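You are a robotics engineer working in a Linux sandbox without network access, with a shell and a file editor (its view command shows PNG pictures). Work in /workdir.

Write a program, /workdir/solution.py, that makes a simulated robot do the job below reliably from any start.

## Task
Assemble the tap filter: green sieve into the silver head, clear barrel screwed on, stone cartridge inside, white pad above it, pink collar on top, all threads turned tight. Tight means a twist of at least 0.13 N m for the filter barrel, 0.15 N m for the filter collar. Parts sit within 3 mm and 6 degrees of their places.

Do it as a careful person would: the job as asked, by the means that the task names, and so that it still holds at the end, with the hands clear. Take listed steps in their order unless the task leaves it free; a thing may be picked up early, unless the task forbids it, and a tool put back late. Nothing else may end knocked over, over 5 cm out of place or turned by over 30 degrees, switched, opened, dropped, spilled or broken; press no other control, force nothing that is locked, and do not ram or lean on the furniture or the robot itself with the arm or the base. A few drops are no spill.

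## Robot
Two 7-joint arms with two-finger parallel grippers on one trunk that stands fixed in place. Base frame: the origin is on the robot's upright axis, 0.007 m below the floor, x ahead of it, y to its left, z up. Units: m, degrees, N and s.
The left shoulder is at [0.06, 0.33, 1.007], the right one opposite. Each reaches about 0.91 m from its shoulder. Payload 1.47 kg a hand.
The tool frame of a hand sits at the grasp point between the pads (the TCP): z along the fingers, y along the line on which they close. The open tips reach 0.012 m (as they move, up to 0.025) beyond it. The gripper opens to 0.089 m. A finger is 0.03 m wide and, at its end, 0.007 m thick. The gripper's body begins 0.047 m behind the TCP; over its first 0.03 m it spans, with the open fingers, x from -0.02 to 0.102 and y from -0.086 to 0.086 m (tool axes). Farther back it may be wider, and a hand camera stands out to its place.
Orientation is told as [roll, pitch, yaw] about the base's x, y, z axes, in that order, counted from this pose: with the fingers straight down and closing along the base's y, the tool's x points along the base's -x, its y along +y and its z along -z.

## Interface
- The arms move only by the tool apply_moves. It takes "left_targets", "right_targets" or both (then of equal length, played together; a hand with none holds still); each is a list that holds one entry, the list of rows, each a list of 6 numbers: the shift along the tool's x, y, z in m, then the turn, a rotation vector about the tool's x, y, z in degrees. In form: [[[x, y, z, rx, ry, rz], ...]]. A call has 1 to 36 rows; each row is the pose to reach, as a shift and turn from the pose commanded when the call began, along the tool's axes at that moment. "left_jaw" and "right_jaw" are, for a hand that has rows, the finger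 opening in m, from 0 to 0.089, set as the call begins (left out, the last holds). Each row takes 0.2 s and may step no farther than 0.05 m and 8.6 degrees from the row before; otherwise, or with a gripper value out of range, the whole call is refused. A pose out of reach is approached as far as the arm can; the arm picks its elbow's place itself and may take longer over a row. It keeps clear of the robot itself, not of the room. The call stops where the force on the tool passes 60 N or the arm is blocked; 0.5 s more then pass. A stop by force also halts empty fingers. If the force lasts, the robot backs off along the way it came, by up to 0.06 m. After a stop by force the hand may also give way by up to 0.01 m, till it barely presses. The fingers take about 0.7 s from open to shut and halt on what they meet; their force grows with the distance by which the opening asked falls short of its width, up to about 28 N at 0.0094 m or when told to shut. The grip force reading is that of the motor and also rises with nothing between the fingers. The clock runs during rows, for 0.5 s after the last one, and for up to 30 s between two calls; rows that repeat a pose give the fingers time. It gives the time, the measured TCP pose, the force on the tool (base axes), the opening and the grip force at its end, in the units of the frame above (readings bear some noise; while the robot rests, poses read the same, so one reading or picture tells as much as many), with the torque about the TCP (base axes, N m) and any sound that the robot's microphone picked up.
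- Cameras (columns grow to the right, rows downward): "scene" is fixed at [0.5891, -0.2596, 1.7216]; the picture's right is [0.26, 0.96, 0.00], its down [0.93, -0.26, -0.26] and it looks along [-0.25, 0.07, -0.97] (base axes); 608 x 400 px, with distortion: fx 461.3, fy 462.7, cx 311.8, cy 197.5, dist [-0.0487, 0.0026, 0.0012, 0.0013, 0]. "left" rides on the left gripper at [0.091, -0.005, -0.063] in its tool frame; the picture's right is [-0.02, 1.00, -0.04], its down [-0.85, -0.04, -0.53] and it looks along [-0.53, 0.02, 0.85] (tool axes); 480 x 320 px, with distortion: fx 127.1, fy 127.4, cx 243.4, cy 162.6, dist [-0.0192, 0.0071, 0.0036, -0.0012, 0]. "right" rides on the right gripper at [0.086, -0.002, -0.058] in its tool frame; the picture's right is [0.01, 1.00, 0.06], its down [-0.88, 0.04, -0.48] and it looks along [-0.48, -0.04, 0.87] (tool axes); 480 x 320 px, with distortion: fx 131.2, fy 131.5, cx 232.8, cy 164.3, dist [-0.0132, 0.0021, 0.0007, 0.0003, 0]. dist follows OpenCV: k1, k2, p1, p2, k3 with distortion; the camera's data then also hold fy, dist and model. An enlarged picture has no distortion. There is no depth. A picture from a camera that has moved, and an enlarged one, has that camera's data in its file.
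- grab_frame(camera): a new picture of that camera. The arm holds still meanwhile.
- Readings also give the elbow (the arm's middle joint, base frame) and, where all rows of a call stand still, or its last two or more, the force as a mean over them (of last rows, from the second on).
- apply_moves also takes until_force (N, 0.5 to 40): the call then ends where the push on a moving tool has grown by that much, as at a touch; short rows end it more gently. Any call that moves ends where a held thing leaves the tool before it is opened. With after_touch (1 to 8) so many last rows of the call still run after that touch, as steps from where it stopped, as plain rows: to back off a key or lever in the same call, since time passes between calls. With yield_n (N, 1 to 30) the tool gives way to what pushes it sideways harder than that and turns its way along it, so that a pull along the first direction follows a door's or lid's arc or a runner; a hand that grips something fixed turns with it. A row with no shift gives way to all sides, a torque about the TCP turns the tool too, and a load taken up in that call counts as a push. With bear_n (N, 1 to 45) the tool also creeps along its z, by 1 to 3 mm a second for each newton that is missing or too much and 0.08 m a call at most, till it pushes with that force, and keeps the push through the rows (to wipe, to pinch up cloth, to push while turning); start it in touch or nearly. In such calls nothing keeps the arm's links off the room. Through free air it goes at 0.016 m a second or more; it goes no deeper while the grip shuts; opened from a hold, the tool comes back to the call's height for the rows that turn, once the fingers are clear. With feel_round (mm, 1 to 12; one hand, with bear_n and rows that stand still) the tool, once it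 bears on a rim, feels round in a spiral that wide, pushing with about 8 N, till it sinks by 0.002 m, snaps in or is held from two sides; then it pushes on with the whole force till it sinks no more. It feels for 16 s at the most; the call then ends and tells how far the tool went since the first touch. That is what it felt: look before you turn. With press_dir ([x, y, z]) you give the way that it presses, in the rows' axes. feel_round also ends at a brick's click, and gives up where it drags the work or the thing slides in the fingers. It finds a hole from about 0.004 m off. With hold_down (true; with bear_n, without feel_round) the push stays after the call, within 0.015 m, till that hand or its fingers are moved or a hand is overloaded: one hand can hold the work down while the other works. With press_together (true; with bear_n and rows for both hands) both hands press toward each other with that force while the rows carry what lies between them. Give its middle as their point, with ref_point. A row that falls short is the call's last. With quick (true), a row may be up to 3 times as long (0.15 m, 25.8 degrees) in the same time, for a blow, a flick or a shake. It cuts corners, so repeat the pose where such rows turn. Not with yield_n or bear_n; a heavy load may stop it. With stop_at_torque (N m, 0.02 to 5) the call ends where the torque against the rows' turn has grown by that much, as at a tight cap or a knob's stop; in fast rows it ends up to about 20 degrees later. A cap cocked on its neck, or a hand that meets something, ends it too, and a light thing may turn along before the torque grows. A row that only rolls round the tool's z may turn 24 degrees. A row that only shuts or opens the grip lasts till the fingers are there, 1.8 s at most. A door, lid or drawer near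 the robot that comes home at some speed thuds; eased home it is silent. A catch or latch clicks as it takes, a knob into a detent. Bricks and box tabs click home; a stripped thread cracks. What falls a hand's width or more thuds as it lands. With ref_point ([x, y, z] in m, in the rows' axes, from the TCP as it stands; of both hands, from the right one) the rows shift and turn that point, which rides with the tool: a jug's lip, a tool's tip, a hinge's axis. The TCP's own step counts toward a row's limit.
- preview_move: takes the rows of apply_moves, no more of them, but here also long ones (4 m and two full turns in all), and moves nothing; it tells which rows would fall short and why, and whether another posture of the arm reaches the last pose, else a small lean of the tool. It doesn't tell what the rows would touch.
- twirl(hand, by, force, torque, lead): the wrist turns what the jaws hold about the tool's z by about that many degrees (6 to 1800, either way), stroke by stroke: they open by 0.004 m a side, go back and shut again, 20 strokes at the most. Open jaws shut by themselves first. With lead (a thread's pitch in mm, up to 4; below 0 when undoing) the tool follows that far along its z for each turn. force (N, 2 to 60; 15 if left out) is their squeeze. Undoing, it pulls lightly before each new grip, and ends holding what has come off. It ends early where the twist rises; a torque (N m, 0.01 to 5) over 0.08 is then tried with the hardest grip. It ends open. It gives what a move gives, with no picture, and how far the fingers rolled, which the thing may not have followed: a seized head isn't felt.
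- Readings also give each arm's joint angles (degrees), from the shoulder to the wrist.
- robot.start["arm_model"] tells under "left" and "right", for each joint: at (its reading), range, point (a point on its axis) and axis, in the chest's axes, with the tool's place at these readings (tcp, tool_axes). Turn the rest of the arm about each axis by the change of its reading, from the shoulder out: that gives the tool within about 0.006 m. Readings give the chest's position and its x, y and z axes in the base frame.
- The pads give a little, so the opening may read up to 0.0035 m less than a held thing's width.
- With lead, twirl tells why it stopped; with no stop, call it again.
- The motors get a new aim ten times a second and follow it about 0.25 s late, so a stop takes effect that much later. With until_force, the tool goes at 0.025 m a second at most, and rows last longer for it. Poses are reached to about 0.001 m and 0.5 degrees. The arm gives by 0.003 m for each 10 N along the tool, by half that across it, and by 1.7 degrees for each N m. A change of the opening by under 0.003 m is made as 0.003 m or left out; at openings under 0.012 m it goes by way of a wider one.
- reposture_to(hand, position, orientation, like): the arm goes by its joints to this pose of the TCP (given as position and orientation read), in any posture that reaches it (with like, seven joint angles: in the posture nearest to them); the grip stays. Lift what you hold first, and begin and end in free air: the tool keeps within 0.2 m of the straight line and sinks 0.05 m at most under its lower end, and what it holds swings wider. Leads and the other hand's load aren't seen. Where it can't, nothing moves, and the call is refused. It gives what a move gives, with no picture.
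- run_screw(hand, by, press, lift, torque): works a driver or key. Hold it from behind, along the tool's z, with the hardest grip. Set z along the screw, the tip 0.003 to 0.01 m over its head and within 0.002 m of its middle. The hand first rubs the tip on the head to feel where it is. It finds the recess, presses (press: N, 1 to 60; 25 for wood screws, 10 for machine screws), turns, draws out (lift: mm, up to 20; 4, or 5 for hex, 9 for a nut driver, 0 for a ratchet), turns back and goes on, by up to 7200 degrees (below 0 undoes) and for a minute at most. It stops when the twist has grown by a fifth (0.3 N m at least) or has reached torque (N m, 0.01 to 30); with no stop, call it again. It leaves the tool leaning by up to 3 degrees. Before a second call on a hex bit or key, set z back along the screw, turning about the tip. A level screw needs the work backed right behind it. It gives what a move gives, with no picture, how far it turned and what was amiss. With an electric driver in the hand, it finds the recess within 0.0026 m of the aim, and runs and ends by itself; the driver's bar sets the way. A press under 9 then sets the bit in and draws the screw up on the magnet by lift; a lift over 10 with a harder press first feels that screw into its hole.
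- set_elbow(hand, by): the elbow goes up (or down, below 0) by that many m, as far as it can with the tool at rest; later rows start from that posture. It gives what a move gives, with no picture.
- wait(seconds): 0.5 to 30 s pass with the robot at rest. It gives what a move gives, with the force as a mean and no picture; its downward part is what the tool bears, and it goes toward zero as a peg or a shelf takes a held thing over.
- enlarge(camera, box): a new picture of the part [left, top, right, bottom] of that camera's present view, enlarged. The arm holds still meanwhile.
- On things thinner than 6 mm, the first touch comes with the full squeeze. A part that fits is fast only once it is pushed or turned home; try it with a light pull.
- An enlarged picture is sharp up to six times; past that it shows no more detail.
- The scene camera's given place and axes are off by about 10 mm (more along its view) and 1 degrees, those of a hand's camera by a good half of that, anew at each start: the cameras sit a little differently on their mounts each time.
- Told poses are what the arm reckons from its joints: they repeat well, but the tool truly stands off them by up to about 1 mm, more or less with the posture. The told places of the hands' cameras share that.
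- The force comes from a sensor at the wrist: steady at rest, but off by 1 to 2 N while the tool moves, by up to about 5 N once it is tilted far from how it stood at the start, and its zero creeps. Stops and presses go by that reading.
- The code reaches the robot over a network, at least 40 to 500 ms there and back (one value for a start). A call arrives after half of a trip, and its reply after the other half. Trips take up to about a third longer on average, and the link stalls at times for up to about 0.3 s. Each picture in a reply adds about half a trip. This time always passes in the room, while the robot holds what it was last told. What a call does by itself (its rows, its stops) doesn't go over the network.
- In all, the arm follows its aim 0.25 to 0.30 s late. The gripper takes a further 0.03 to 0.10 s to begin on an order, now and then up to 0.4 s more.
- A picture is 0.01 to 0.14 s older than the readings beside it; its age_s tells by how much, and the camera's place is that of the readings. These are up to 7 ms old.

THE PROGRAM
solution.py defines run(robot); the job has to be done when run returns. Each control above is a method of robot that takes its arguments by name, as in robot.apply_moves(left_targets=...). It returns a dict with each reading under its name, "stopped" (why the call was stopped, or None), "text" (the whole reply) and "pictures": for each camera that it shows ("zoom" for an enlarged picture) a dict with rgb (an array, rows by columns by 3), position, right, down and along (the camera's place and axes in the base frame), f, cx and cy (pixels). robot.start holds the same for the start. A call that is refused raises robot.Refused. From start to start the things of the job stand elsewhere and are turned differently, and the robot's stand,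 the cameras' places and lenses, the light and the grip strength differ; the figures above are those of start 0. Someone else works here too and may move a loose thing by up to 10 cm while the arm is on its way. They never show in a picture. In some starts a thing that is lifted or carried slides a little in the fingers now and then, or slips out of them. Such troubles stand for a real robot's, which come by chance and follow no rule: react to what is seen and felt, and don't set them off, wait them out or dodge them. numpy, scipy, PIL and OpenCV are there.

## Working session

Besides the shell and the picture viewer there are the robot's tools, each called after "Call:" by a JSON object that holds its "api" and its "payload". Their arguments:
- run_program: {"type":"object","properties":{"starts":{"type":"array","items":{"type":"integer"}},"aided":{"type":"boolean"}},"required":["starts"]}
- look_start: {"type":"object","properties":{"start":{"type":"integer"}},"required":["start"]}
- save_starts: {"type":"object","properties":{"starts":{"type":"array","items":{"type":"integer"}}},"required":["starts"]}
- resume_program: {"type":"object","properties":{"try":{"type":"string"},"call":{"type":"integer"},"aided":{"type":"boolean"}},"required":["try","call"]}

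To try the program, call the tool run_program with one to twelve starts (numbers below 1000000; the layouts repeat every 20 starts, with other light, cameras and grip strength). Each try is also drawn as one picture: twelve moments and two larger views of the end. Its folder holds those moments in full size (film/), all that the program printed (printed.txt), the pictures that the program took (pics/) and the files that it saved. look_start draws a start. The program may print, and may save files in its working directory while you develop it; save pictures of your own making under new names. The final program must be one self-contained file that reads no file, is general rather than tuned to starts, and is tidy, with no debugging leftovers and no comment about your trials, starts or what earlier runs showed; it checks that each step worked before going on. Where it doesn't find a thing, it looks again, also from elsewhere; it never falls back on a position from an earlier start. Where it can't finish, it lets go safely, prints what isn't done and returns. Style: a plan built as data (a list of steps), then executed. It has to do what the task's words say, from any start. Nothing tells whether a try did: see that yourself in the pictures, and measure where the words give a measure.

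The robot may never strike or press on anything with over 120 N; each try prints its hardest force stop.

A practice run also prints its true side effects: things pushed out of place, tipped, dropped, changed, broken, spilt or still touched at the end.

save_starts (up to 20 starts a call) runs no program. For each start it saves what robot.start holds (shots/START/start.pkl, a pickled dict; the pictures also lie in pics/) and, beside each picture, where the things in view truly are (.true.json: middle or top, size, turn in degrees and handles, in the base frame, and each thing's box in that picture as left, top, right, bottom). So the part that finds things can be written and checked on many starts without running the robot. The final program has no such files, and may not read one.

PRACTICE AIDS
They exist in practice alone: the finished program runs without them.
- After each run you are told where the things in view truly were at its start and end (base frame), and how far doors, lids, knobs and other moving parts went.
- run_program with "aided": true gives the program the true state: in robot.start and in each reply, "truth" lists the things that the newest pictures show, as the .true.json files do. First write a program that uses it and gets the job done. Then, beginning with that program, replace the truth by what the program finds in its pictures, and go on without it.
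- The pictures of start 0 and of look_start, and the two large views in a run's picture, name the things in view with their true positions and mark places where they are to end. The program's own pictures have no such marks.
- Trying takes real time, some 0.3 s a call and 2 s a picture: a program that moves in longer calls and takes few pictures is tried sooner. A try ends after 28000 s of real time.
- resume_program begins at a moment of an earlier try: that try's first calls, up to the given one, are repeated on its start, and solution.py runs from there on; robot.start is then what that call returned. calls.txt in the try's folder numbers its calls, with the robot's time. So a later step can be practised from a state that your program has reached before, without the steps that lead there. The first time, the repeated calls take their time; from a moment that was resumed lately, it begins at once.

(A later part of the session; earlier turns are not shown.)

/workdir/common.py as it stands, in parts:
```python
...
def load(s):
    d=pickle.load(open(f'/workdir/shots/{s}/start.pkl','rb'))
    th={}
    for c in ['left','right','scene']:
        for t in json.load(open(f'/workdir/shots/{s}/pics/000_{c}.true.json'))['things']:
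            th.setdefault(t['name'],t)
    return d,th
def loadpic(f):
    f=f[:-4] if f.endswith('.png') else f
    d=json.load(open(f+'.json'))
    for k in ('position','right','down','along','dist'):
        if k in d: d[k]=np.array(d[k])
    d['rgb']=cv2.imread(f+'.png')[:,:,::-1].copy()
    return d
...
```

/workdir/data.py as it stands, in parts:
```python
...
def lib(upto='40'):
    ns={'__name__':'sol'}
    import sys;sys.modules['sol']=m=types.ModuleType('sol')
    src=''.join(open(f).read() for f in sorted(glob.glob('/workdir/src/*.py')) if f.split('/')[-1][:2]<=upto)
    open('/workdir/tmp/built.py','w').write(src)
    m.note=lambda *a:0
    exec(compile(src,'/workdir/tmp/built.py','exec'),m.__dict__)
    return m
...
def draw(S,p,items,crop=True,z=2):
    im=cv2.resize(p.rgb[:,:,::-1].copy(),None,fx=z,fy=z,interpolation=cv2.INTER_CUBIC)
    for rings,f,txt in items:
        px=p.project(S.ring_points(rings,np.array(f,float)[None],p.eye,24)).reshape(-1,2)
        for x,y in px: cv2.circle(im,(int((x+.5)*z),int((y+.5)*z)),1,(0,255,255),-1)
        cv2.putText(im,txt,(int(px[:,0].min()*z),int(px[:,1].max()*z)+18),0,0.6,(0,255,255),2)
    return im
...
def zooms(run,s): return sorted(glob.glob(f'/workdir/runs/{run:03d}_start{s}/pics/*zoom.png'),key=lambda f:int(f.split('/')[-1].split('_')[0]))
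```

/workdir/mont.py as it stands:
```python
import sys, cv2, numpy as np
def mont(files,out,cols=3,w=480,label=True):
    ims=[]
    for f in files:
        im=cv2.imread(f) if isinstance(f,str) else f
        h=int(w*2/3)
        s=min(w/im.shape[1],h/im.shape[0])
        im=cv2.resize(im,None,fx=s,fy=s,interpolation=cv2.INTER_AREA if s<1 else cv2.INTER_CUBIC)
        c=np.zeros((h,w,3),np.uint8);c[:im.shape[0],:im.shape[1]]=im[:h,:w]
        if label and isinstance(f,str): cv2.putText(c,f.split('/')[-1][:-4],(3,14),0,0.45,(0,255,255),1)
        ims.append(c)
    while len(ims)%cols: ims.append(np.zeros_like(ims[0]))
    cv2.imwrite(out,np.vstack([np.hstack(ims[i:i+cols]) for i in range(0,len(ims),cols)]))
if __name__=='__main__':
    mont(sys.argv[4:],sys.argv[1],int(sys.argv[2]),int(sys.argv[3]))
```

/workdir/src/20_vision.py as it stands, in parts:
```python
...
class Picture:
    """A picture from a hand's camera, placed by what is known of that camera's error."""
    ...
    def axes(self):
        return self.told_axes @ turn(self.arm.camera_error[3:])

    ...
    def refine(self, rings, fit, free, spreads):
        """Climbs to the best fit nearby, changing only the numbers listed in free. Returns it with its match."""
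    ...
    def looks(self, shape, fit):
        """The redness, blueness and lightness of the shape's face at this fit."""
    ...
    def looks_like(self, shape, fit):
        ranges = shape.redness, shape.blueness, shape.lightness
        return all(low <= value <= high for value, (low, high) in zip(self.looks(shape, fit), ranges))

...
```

```bash
cd /workdir && cat runs/025_start47/log.txt | cut -c1-220; echo; cat runs/025_start46/log.txt | cut -c1-220; cat common.py | head -40; ls runs/025_start47 runs/025_start47/pics | head -30
```

```text
## call 0 t=0 cpu=0 find the counter
   call 2 TEXT rn about the tool's z of: [360.0, -100.0] | the right forearm leant on something, up to 5 N | chest position: [0.0, 0.0001, 1.007] | chest axes: [
   call 3 TEXT .5] | right_elbow: [0.0029, -0.485, 1.2541] | the right forearm leant on something, up to 5 N | chest position: [-0.0001, 0.0002, 1.007] | chest axe
   call 4 TEXT ] | right_elbow: [-0.0341, -0.4127, 1.2771] | the right forearm leant on something, up to 11 N | chest position: [-0.0001, 0.0001, 1.007] | chest ax
## call 7 t=18 cpu=1 find the parts
   MAP col[-5.  6.] sie[ -1. -10.] car[-4. -0.] pad[-4. -5.] bar[ 1. -0.] hea[-4. -6.] z0 4.0 scale 0.970/0.893
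## call 15 t=23 cpu=5 feel the counter's height
## call 18 t=41 cpu=5 calibrate the right camera
   camera [ -4.88   3.18 -13.76   0.29   0.27  -0.02] 0.905 0.865 6
   camera [ -4.69   2.86 -14.02   0.21   0.2   -0.03] 0.907 0.908 7
   camera [ -4.65   2.88 -14.05   0.2    0.21  -0.04] 0.907 0.926 8
   camera [ -4.73   3.23 -13.99   0.33   0.23  -0.02] 0.908 0.934 9
## call 36 t=68 cpu=6 measure where things stand
   MAP tim[1. 3.] col[-2.  2.] sie[0. 0.] car[-1.  1.] pad[-1.  1.] bar[0. 1.] hea[0. 4.] z0 0.7 scale 0.908/0.893
## call 44 t=76 cpu=11 stand the head where there is room
   pick head right call 46 uv [0.23 0.49] yaw-easy 0 tilt 0
   pre [-0.82  0.33  0.  ] 0.994
## call 56 t=107 cpu=11 put the sieve into the head
   pick sieve right call 58 uv [0.15 0.54] yaw-easy 0 tilt 0
   pre [ 0.23  0.4  -0.  ] 0.989
   load sieve lean [-0.38  0.54] [-0.18 -0.49  0.  ] upright [-0.   -0.46  0.  ] 0.998 1.204 gap -0.828
   proud sieve -0.238
   TRUE hea[0. 0. 0.] t0 sie[0. 0. 0.] t0
## call 76 t=143 cpu=11 screw the barrel on
   pick barrel right call 78 uv [0.08 0.29] yaw-easy 0 tilt 0
   pre [-0.08  0.25 -0.  ] 1.000
   load barrel lean [-0.09 -0.05] [ 0.74 -0.18  0.  ] upright [ 0.69 -0.14  0.  ] 0.996 1.189 gap -0.554
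   touch barrel [-0.35 -0.64 -1.79]
   turned [ 0.2 -0.5  5.1] [-0.11  0.02  0.02] [0.57 0.66 2.42]
   turned [ 0.4 -0.1  5.3] [-0.03  0.09  0.02] [1.37 0.06 2.62]
   stroke 2.741 1.500
   turned [ 0.1 -1.   5.2] [-0.13  0.11  0.02] [1.27 0.36 2.52]
   stroke 1.341 1.400
   turned [ 0.2 -0.2  5.1] [-0.02  0.07  0.02] [1.07 0.26 2.72]
   stroke -0.059 1.400
   turned [-0.4 -0.5  6.9] [-0.11  0.12  0.04] [1.77 0.26 3.52]
   stroke -0.559 0.500
## call 113 t=258 cpu=12 turn the barrel tight
   pick head right call 115 uv [0.1 0.4] yaw-easy -0 tilt 0
   pre [-0.18  0.16 -0.  ] 0.998
   load head lean [0.   0.06] [ 0.06  0.1  -0.  ] upright [ 0.14  0.08 -0.  ] 1.000 0.954 gap 0.646
   held [ 2.4 -0.2 -0.1] [-0.05 -0.13 -0.01] 0.042
   call 127 apply_moves STOPPED stopped in row 4 (right hand): the torque grew by the amount asked; the commanded pose is now the measured one
   twist 3.500 0.050
   twist 5.000 0.090
   twist 6.500 0.090
   twist 8.000 0.090
   twist 9.500 0.100
   twist 11.000 0.110
   twist 12.500 0.120
   twist 14.000 0.110
   twist 15.500 0.120
   twist 17.000 0.110
   twist 18.500 0.170
   twist 20.000 0.450
## call 146 t=321 cpu=12 check the barrel's seat
   inspect -0.884
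   TRUE hea[0. 0. 0.] t0 sie[ 0. -1.  0.] t0 bar[ 0.  0. -0.] t0
## call 148 t=322 cpu=12 put the cartridge into the barrel
   pick cartridge right call 150 uv [0.18 0.28] yaw-easy 0 tilt 0
   pre [-0.02  0.23  0.  ] 0.995
   SETBACK call 159 zoom 40 the cartridge is not to be seen where it should be < carry_out drop_in bring_over check_load sight
   pick cartridge right call 175 uv [0.08 0.3 ] yaw-easy -0 tilt 0
   pre [-0.49  0.16  0.  ] 0.996
   load cartridge lean [-0.81  0.52] [-0.09  0.41  0.  ] upright [0.31 0.1  0.  ] 1.000 1.082 gap -0.535
   proud cartridge -1.027
   TRUE hea[0. 0. 0.] t0 sie[ 0. -1.  0.] t0 bar[ 0.  0. -0.] t0 car[-1.  0.  0.] t0
## call 193 t=398 cpu=16 lay the pad on the cartridge
   pick pad right call 195 uv [0.19 0.41] yaw-easy -0 tilt 0
   pre [0.06 0.15 0.  ] 0.997
   proud pad -1.121
   TRUE hea[0. 0. 0.] t0 sie[ 0. -1.  0.] t0 bar[ 0.  0. -0.] t0 car[0. 0. 0.] t0 pad[-1.  0. -1.] t0
## call 214 t=435 cpu=17 screw the collar on
   pick collar right call 216 uv [0.28 0.15] yaw-easy 0 tilt 20
   pre [0.14 0.53 0.05] 0.994
   pick collar right call 228 uv [0.28 0.18] yaw-easy 0 tilt 0
   pre [0.4  0.44 0.  ] 0.993
   load collar lean [-0.2  -0.36] [ 0.34 -0.16 -0.  ] upright [ 0.49 -0.13 -0.  ] 1.001 1.214 gap -0.498
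   touch collar [-0.17  0.35 -3.59]
   turned [-0.1  0.   5.3] [-0.07  0.07  0.02] [-0.01 -0.01  2.72]
   turned [ 0.  -0.4  4.9] [-0.03 -0.06  0.02] [0.39 0.19 2.82]
   stroke 2.570 0.900
   turned [-0.2 -0.1  5.1] [ 0.05 -0.01  0.01] [0.19 0.79 2.52]
   stroke 1.570 1.000
   turned [-0.3  0.1  5.6] [0.   0.02 0.01] [0.19 0.69 2.32]
   stroke -0.430 2.000
   turned [-0.9 -0.2  6.1] [ 0.    0.06 -0.02] [-0.01  0.69  3.22]
   stroke -0.830 0.400
## call 263 t=574 cpu=17 turn the collar tight
   pick head right call 265 uv [0.1 0.4] yaw-easy -0 tilt 0
   pre [0.3  0.06 0.  ] 0.990
   load head lean [0. 0.] [ 1.05 -0.2  -0.  ] upright [ 0.85 -0.2  -0.  ] 0.998 1.191 gap 0.602
   held [ 0.1 -0.3 -0.4] [-0.03 -0.06  0.  ] 0.042
   call 277 apply_moves STOPPED stopped in row 4 (right hand): the torque grew by the amount asked; the commanded pose is now the measured one
   twist 5.800 0.070
   twist 7.300 0.080
   twist 8.800 0.090
   twist 10.300 0.110
   twist 11.800 0.110
   twist 13.300 0.110
   twist 14.800 0.130
   twist 16.300 0.140
   twist 17.800 0.150
   twist 19.300 0.160
   twist 20.800 0.180
   twist 22.300 0.180
   twist 23.800 0.160
   twist 25.300 0.170
   twist 26.800 0.250
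   twist 28.300 0.440
## call 300 t=642 cpu=18 check the collar's seat
   inspect -1.677
   TRUE hea[0. 0. 0.] t0 sie[0. 0. 0.] t0 bar[ 0.  0. -0.] t0 car[-1.  1.  0.] t0 pad[ 0.  0. -1.] t0 col[ 0.  0. -1.] t0
## call 302 t=643 cpu=18 take the hands away
## end call 303 t=647 cpu=18

## call 0 t=0 cpu=0 find the counter
## call 7 t=14 cpu=1 find the parts
   MAP col[-4. -1.] sie[  3. -10.] car[ 1. -6.] pad[3. 0.] bar[  1. -10.] hea[-1. -7.] z0 9.0 scale 0.970/0.982
## call 15 t=17 cpu=5 feel the counter's height
## call 19 t=35 cpu=5 calibrate the right camera
   camera [ -1.53   5.33 -10.36   0.1   -0.19   0.72] 0.996 0.656 6
   camera [ -1.32   5.09 -10.67   0.05  -0.27   0.71] 0.997 0.555 7
   camera [ -1.41   5.2  -10.7    0.05  -0.25   0.73] 0.998 0.748 8
   camera [ -1.22   5.1  -10.74   0.01  -0.3    0.7 ] 0.998 0.755 9
## call 37 t=57 cpu=6 measure where things stand
   MAP tim[2. 2.] col[-1. -1.] sie[-1.  0.] car[-2. -1.] pad[-1. -0.] bar[-1.  0.] hea[-1. -1.] z0 0.4 scale 0.998/0.982
## call 45 t=62 cpu=10 stand the head where there is room
   pick head right call 47 uv [0.24 0.54] yaw-easy 0 tilt 20
   pre [-0.4   0.26 -0.15] 1.000
## call 57 t=89 cpu=11 put the sieve into the head
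   pick sieve right call 59 uv [0.04 0.53] yaw-easy -45 tilt 0
   pre [-0.23 -0.16 -0.  ] 0.997
   load sieve lean [-0.06  1.44] [0.43 1.59 0.  ] upright [1.06 1.4  0.  ] 0.982 1.295 gap -0.874
   SETBACK call 68 zoom 27 the sieve has slid in the fingers < carry_out carry_out drop_in bring_over check_load
   pick sieve right call 84 uv [0.14 0.22] yaw-easy -0 tilt 0
   pre [-0.68  0.41  0.  ] 0.997
   SETBACK call 93 zoom 37 the sieve is not to be seen where it should be < carry_out drop_in bring_over check_load sight
   TRUE hea[0. 0. 0.] t0
## end call 93 t=138 cpu=16
import pickle, json, numpy as np, cv2
def load(s):
    d=pickle.load(open(f'/workdir/shots/{s}/start.pkl','rb'))
    th={}
    for c in ['left','right','scene']:
        for t in json.load(open(f'/workdir/shots/{s}/pics/000_{c}.true.json'))['things']:
            th.setdefault(t['name'],t)
    return d,th
def loadpic(f):
    f=f[:-4] if f.endswith('.png') else f
    d=json.load(open(f+'.json'))
    for k in ('position','right','down','along','dist'):
        if k in d: d[k]=np.array(d[k])
    d['rgb']=cv2.imread(f+'.png')[:,:,::-1].copy()
    return d
from scipy.spatial.transform import Rotation as Rot
R0=np.diag([-1.,1,-1])
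def ori(o): return Rot.from_euler('xyz',o,degrees=True).as_matrix()@R0
def project(cam,P):
    d=np.asarray(P,float)-cam['position']
    z=d@cam['along'];x=d@cam['right']/z;y=d@cam['down']/z
    if 'dist' in cam:
        k1,k2,p1,p2,k3=cam['dist'];r2=x*x+y*y;g=1+k1*r2+k2*r2*r2
        x,y=x*g+2*p1*x*y+p2*(r2+2*x*x),y*g+p1*(r2+2*y*y)+2*p2*x*y
    uv=np.stack([cam['cx']+cam['f']*x,cam['cy']+cam.get('fy',cam['f'])*y],-1)
    uv[z<=0]=-1e4
    return uv
def rectify(cam,o,a,b,na,nb):
    A,B=np.meshgrid(np.arange(na),np.arange(nb))
    P=np.asarray(o)+A[...,None]*np.asarray(a)+B[...,None]*np.asarray(b)
    uv=project(cam,P).astype(np.float32)
    return cv2.remap(cam['rgb'],uv[...,0],uv[...,1],cv2.INTER_CUBIC)
runs/025_start47:
calls.txt
film
film.png
log.txt
pics
printed.txt
solution.py

runs/025_start47/pics:
000_left.json
000_left.png
000_right.json
000_right.png
000_scene.json
000_scene.png
008_right.json
008_right.png
012_zoom.json
012_zoom.png
013_zoom.json
013_zoom.png
014_zoom.json
014_zoom.png
016_zoom.json
016_zoom.png
017_zoom.json
017_zoom.png
018_zoom.json
018_zoom.png
```

```bash
cd /workdir && head -12 runs/025_start47/calls.txt | cut -c1-400; grep -l "leant" runs/*/log.txt | head -30; grep -h "leant" runs/02[2-5]*/log.txt | cut -c1-200 | head -20; python3 - <<'E'
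import pickle,json,numpy as np
R=json.load(open('rooms.json'))
for s in range(40):
    d=pickle.load(open(f'shots/{s}/start.pkl','rb'))
    th,u0,v0=R[str(s%20)][:3]
    def uv(p): return np.round([p[0]*np.cos(th)+p[1]*np.sin(th)-u0,-p[0]*np.sin(th)+p[1]*np.cos(th)-v0,p[2]],2)
    print(s,round(np.degrees(th)),np.round(d['right_position'],2),'uv',uv(d['right_position']),'elb',uv(d['right_elbow']),np.round(d['right_joint angles']),'L',np.round(d['left_position'],2))
E
```

```text
1 2.1 s apply_moves
2 3.7 s apply_moves
3 8.8 s reposture_to
4 11.9 s reposture_to
5 14.3 s reposture_to
6 14.7 s grab_frame
7 17.7 s apply_moves
8 19.5 s apply_moves
9 19.9 s enlarge
10 20.5 s enlarge
11 21.1 s enlarge
12 22.9 s apply_moves
runs/023_start47/log.txt
runs/024_start47/log.txt
runs/025_start47/log.txt
   call 2 TEXT rn about the tool's z of: [360.0, -100.0] | the right forearm leant on something, up to 5 N | chest position: [0.0, 0.0001, 1.007] | chest axes: [
   call 3 TEXT .5] | right_elbow: [0.0029, -0.485, 1.2541] | the right forearm leant on something, up to 5 N | chest position: [-0.0001, 0.0002, 1.007] | chest axe
   call 4 TEXT ] | right_elbow: [-0.0341, -0.4127, 1.2771] | the right forearm leant on something, up to 11 N | chest position: [-0.0001, 0.0001, 1.007] | chest ax
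   call 2 TEXT rn about the tool's z of: [360.0, -100.0] | the right forearm leant on something, up to 5 N | chest position: [0.0, 0.0001, 1.007] | chest axes: [
   call 3 TEXT .5] | right_elbow: [0.0029, -0.485, 1.2541] | the right forearm leant on something, up to 5 N | chest position: [-0.0001, 0.0002, 1.007] | chest axe
   call 4 TEXT ] | right_elbow: [-0.0341, -0.4127, 1.2771] | the right forearm leant on something, up to 11 N | chest position: [-0.0001, 0.0001, 1.007] | chest ax
   call 2 TEXT rn about the tool's z of: [360.0, -100.0] | the right forearm leant on something, up to 5 N | chest position: [0.0, 0.0001, 1.007] | chest axes: [
   call 3 TEXT .5] | right_elbow: [0.0029, -0.485, 1.2541] | the right forearm leant on something, up to 5 N | chest position: [-0.0001, 0.0002, 1.007] | chest axe
   call 4 TEXT ] | right_elbow: [-0.0341, -0.4127, 1.2771] | the right forearm leant on something, up to 11 N | chest position: [-0.0001, 0.0001, 1.007] | chest ax
0 -2 [ 0.38 -0.51  1.08] uv [0.16 0.01 1.08] elb [-0.19  0.25  1.29] [-62. -24.  26. 118.  10.  83. 141.] L [ 0.46 -0.01  1.08]
1 32 [ 0.43 -0.18  1.07] uv [-0.15  0.17  1.07] elb [-0.57  0.18  1.3 ] [  66.  -20.  -36.  116.  -12.   81. -147.] L [0.37 0.14 1.1 ]
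2 0 [ 0.43 -0.31  1.05] uv [-0.1   0.26  1.05] elb [-0.49  0.09  1.26] [  69.  -37.  -50.  122.  -27.   85. -152.] L [0.46 0.05 1.  ]
3 0 [ 0.45 -0.29  1.  ] uv [0.08 0.22 1.  ] elb [-0.32  0.07  1.28] [  63.  -28.  -49.  128.  -21.   72. -156.] L [0.45 0.1  1.03]
4 2 [ 0.49 -0.33  1.03] uv [0.07 0.21 1.03] elb [-0.33  0.06  1.25] [  86.  -39.  -66.  115.  -35.   84. -151.] L [0.39 0.04 1.06]
5 2 [ 0.4  -0.23  1.08] uv [-0.13  0.31  1.08] elb [-0.5   0.1   1.28] [  64.  -32.  -36.  121.  -18.   86. -146.] L [0.38 0.11 1.09]
6 13 [ 0.39 -0.06  1.07] uv [-0.07  0.38  1.07] elb [-0.46  0.19  1.3 ] [  35.  -11.    4.  112.    1.   79. -141.] L [0.43 0.31 1.04]
7 8 [ 0.42 -0.2   1.05] uv [0.06 0.28 1.05] elb [-0.33  0.11  1.29] [  66.  -25.  -37.  121.  -15.   79. -146.] L [0.43 0.16 1.06]
8 -10 [ 0.42 -0.51  1.02] uv [0.06 0.17 1.02] elb [-0.32  0.37  1.29] [-79. -23.  45. 124.  17.  73. 139.] L [ 0.39 -0.06  1.09]
9 3 [ 0.3  -0.25  1.02] uv [-0.09  0.26  1.02] elb [-0.45  0.03  1.22] [  53.  -52.  -24.  145.  -18.   85. -140.] L [ 0.46 -0.01  1.1 ]
10 -5 [ 0.42 -0.26  1.04] uv [0.13 0.32 1.04] elb [-0.18  0.03  1.24] [  85.  -44.  -52.  124.  -34.   87. -137.] L [0.39 0.06 1.07]
11 -12 [ 0.44 -0.46  1.  ] uv [0.16 0.2  1.  ] elb [-0.25  0.32  1.3 ] [-67. -19.  42. 125.  14.  70. 149.] L [ 0.39 -0.05  1.08]
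12 -13 [ 0.44 -0.47  0.99] uv [0.11 0.22 0.99] elb [-0.29  0.34  1.3 ] [-65. -19.  40. 127.  13.  68. 149.] L [ 0.46 -0.03  1.05]
13 8 [ 0.42 -0.2   1.08] uv [-0.08  0.25  1.08] elb [-0.47  0.09  1.29] [  65.  -25.  -36.  117.  -15.   84. -146.] L [0.45 0.1  0.99]
14 2 [ 0.44 -0.35  0.99] uv [0.04 0.17 0.99] elb [-0.36  0.31  1.28] [-60. -28.  50. 130.  22.  70. 158.] L [0.39 0.06 1.06]
15 2 [ 0.37 -0.39  1.1 ] uv [-0.05  0.18  1.1 ] elb [-0.41  0.4   1.26] [-58. -40.  31. 124.  19.  92. 147.] L [ 0.46 -0.08  1.04]
16 12 [ 0.41 -0.21  1.04] uv [-0.17  0.22  1.04] elb [-0.57  0.08  1.28] [  65.  -28.  -38.  126.  -17.   78. -146.] L [0.45 0.11 0.99]
17 -13 [ 0.43 -0.48  1.01] uv [0.09 0.18 1.01] elb [-0.31  0.32  1.29] [-72. -22.  44. 125.  16.  72. 145.] L [ 0.39 -0.06  1.06]
18 12 [ 0.43 -0.3   1.02] uv [-0.11  0.15  1.02] elb [-0.52  0.06  1.27] [  67.  -35.  -49.  127.  -26.   78. -151.] L [0.38 0.09 1.08]
19 -14 [ 0.32 -0.46  1.01] uv [-0.04  0.19  1.01] elb [-0.43  0.37  1.26] [-55. -41.  21. 142.  14.  77. 138.] L [ 0.39 -0.03  1.08]
20 -2 [ 0.37 -0.4   1.09] uv [0.14 0.12 1.09] elb [-0.24  0.31  1.27] [-55. -38.  29. 125.  17.  89. 148.] L [ 0.46 -0.07  1.03]
21 32 [ 0.43 -0.17  1.07] uv [-0.14  0.17  1.07] elb [-0.57  0.18  1.3 ] [  65.  -18.  -35.  114.  -11.   81. -147.] L [0.43 0.17 1.01]
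22 0 [ 0.43 -0.31  1.01] uv [-0.1   0.25  1.01] elb [-0.48  0.06  1.25] [  73.  -42.  -55.  128.  -33.   81. -147.] L [0.49 0.07 1.1 ]
23 0 [ 0.44 -0.35  1.11] uv [0.07 0.16 1.11] elb [-0.33  0.28  1.29] [-59. -27.  42. 112.  18.  89. 160.] L [0.45 0.1  1.03]
24 2 [ 0.45 -0.35  1.02] uv [0.03 0.19 1.02] elb [-0.36  0.02  1.23] [  80.  -47.  -60.  121.  -40.   87. -148.] L [0.46 0.04 1.01]
25 2 [ 0.44 -0.38  1.09] uv [-0.1   0.16  1.09] elb [-0.49  0.32  1.29] [-61. -26.  42. 115.  17.  86. 157.] L [0.39 0.05 1.06]
26 13 [ 0.46 -0.05  0.98] uv [-0.    0.37  0.98] elb [-0.39  0.22  1.3 ] [  29.    3.    6.  111.   -0.   66. -145.] L [0.5  0.32 1.01]
27 8 [ 0.41 -0.21  1.07] uv [0.06 0.27 1.07] elb [-0.33  0.1   1.29] [  65.  -27.  -36.  120.  -16.   82. -146.] L [0.46 0.09 1.04]
28 -10 [ 0.43 -0.44  1.  ] uv [0.06 0.23 1.  ] elb [-0.34  0.37  1.29] [-66. -24.  42. 128.  17.  71. 148.] L [ 0.39 -0.06  1.09]
29 3 [ 0.39 -0.32  1.08] uv [-0.    0.19  1.08] elb [-0.39  0.34  1.26] [-52. -40.  37. 124.  23.  90. 158.] L [0.39 0.04 1.09]
30 -5 [ 0.44 -0.27  1.04] uv [0.15 0.31 1.04] elb [-0.18  0.04  1.24] [  85.  -42.  -55.  121.  -33.   87. -140.] L [0.46 0.06 1.01]
31 -12 [ 0.35 -0.53  1.1 ] uv [0.09 0.11 1.1 ] elb [-0.29  0.31  1.29] [-56. -25.  16. 118.   7.  85. 139.] L [ 0.46 -0.02  1.03]
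32 -13 [ 0.4  -0.5   1.06] uv [0.08 0.18 1.06] elb [-0.31  0.36  1.29] [-72. -25.  36. 121.  15.  80. 139.] L [ 0.46 -0.02  1.09]
33 8 [ 0.39 -0.25  1.09] uv [-0.11  0.21  1.09] elb [-0.5   0.06  1.27] [  64.  -34.  -35.  120.  -19.   89. -146.] L [0.45 0.1  1.01]
34 2 [ 0.36 -0.29  1.08] uv [-0.04  0.23  1.08] elb [-0.44  0.09  1.27] [  43.  -38.  -24.  128.  -14.   88. -156.] L [0.5  0.01 1.07]
35 2 [ 0.37 -0.44  1.08] uv [-0.05  0.14  1.08] elb [-0.4   0.38  1.27] [-58. -35.  28. 126.  16.  86. 144.] L [ 0.46 -0.08  1.03]
36 12 [ 0.43 -0.24  1.08] uv [-0.15  0.19  1.08] elb [-0.53  0.02  1.26] [  88.  -38.  -53.  116.  -30.   90. -138.] L [0.38 0.1  1.09]
37 -13 [ 0.42 -0.49  1.07] uv [0.08 0.16 1.07] elb [-0.32  0.32  1.29] [-70. -23.  38. 118.  14.  81. 143.] L [ 0.46 -0.04  0.99]
38 12 [ 0.44 -0.31  1.05] uv [-0.1   0.14  1.05] elb [-0.52  0.08  1.28] [  63.  -31.  -47.  122.  -23.   81. -156.] L [0.38 0.07 1.06]
39 -14 [ 0.43 -0.51  1.09] uv [0.08 0.17 1.09] elb [-0.31  0.34  1.29] [-86. -23.  48. 110.  17.  85. 139.] L [ 0.39 -0.05  1.06]
```

View /workdir/runs/025_start47/pics/000_scene.png

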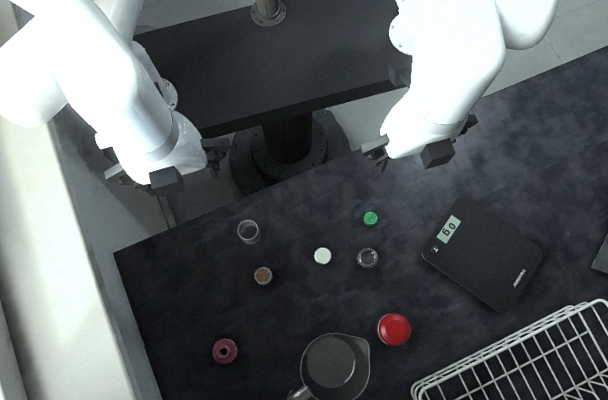

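```bash
cd /workdir && cat > v15.py <<'E'
from data import *
S=lib()
for s,z,shape,err,sc in ((47,40,S.CARTRIDGE,[-4.73,3.23,-13.99,.33,.23,-.02],.908),(46,37,S.SIEVE,[-1.22,5.1,-10.74,.01,-.3,.7],.998),(46,27,S.SIEVE,[-1.22,5.1,-10.74,.01,-.3,.7],.998)):
    arm=types.SimpleNamespace(camera_error=np.array(err)*[1e-3,1e-3,1e-3,1,1,1],calibrated=True)
    p=S.Picture(arm,loadpic(zooms(25,s)[z-1]))
    best=None
    for d in np.arange(0.09,0.15,0.004):
        c=p.eye+p.axes@np.array([(p.rgb.shape[1]/2-p.data['cx'])/p.data['f'],(p.rgb.shape[0]/2-p.data['cy'])/p.data['f'],1])*d-S.UP*shape.height*sc/2000
        f,m=p.refine(shape.rings,np.r_[c,sc,0,0],(0,1,2),(6,3,1.2,.6))
        if best is None or m>best[1]: best=f,m
    print(s,z,best[1],np.round(p.looks(shape,best[0]),2),p.looks_like(shape,best[0]),np.median(p.rgb,axis=(0,1)))
E
python3 v15.py
```

```text
47 40 1.1420234575514392 [ 0.14 -0.09  0.21] False [64. 58. 53.]
46 37 1.2111857582646075 [-0.14  0.01  0.2 ] False [49. 57. 46.]
46 27 1.2357188212393106 [-0.2  -0.14  0.35] True [73. 79. 75.]
```

```bash
cd /workdir && cat > v15.py <<'E'
from data import *
S=lib()
ims=[]
for z in (25,27,35,37):
    s,shape,err,sc=46,S.SIEVE,[-1.22,5.1,-10.74,.01,-.3,.7],.998
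    arm=types.SimpleNamespace(camera_error=np.array(err)*[1e-3,1e-3,1e-3,1,1,1],calibrated=True)
    p=S.Picture(arm,loadpic(zooms(25,s)[z-1]))
    best=None
    for d in np.arange(0.09,0.15,0.004):
        c=p.eye+p.axes@np.array([(p.rgb.shape[1]/2-p.data['cx'])/p.data['f'],(p.rgb.shape[0]/2-p.data['cy'])/p.data['f'],1])*d-S.UP*shape.height*sc/2000
        f,m=p.refine(shape.rings,np.r_[c,sc,0,0],(0,1,2),(6,3,1.2,.6))
        if best is None or m>best[1]: best=f,m
    f,m=p.refine(shape.rings,best[0],(0,1,2,4,5),(1.2,.6))
    print(s,z,round(best[1],2),np.round((best[0][:3]-p.eye)@p.axes*1e3,1),round(m,2),np.round((f[:3]-p.eye)@p.axes*1e3,1),f[4:].round(1))
    cv2.imwrite(f'tmp/a{z}.png',draw(S,p,[(shape.rings,best[0],str(z))]).astype(np.uint8));ims.append(f'tmp/a{z}.png')
E
python3 v15.py; python3 mont.py tmp/m.png 2 640 tmp/a25.png tmp/a27.png tmp/a35.png tmp/a37.png
```

```text
46 25 1.05 [  3.9  13.  141. ] 1.09 [  3.9  13.2 141.5] [-0.1  0.5]
46 27 1.24 [  5.7  11.9 144.6] 1.3 [  5.9  11.7 144.6] [-0.8 -0.4]
46 35 1.53 [  4.9  13.2 140.4] 1.56 [  4.9  13.3 140.6] [-0.   0.4]
46 37 1.21 [  5.7  12.8 140.9] 1.27 [  5.8  12.9 141.1] [-0.3  0.6]
```

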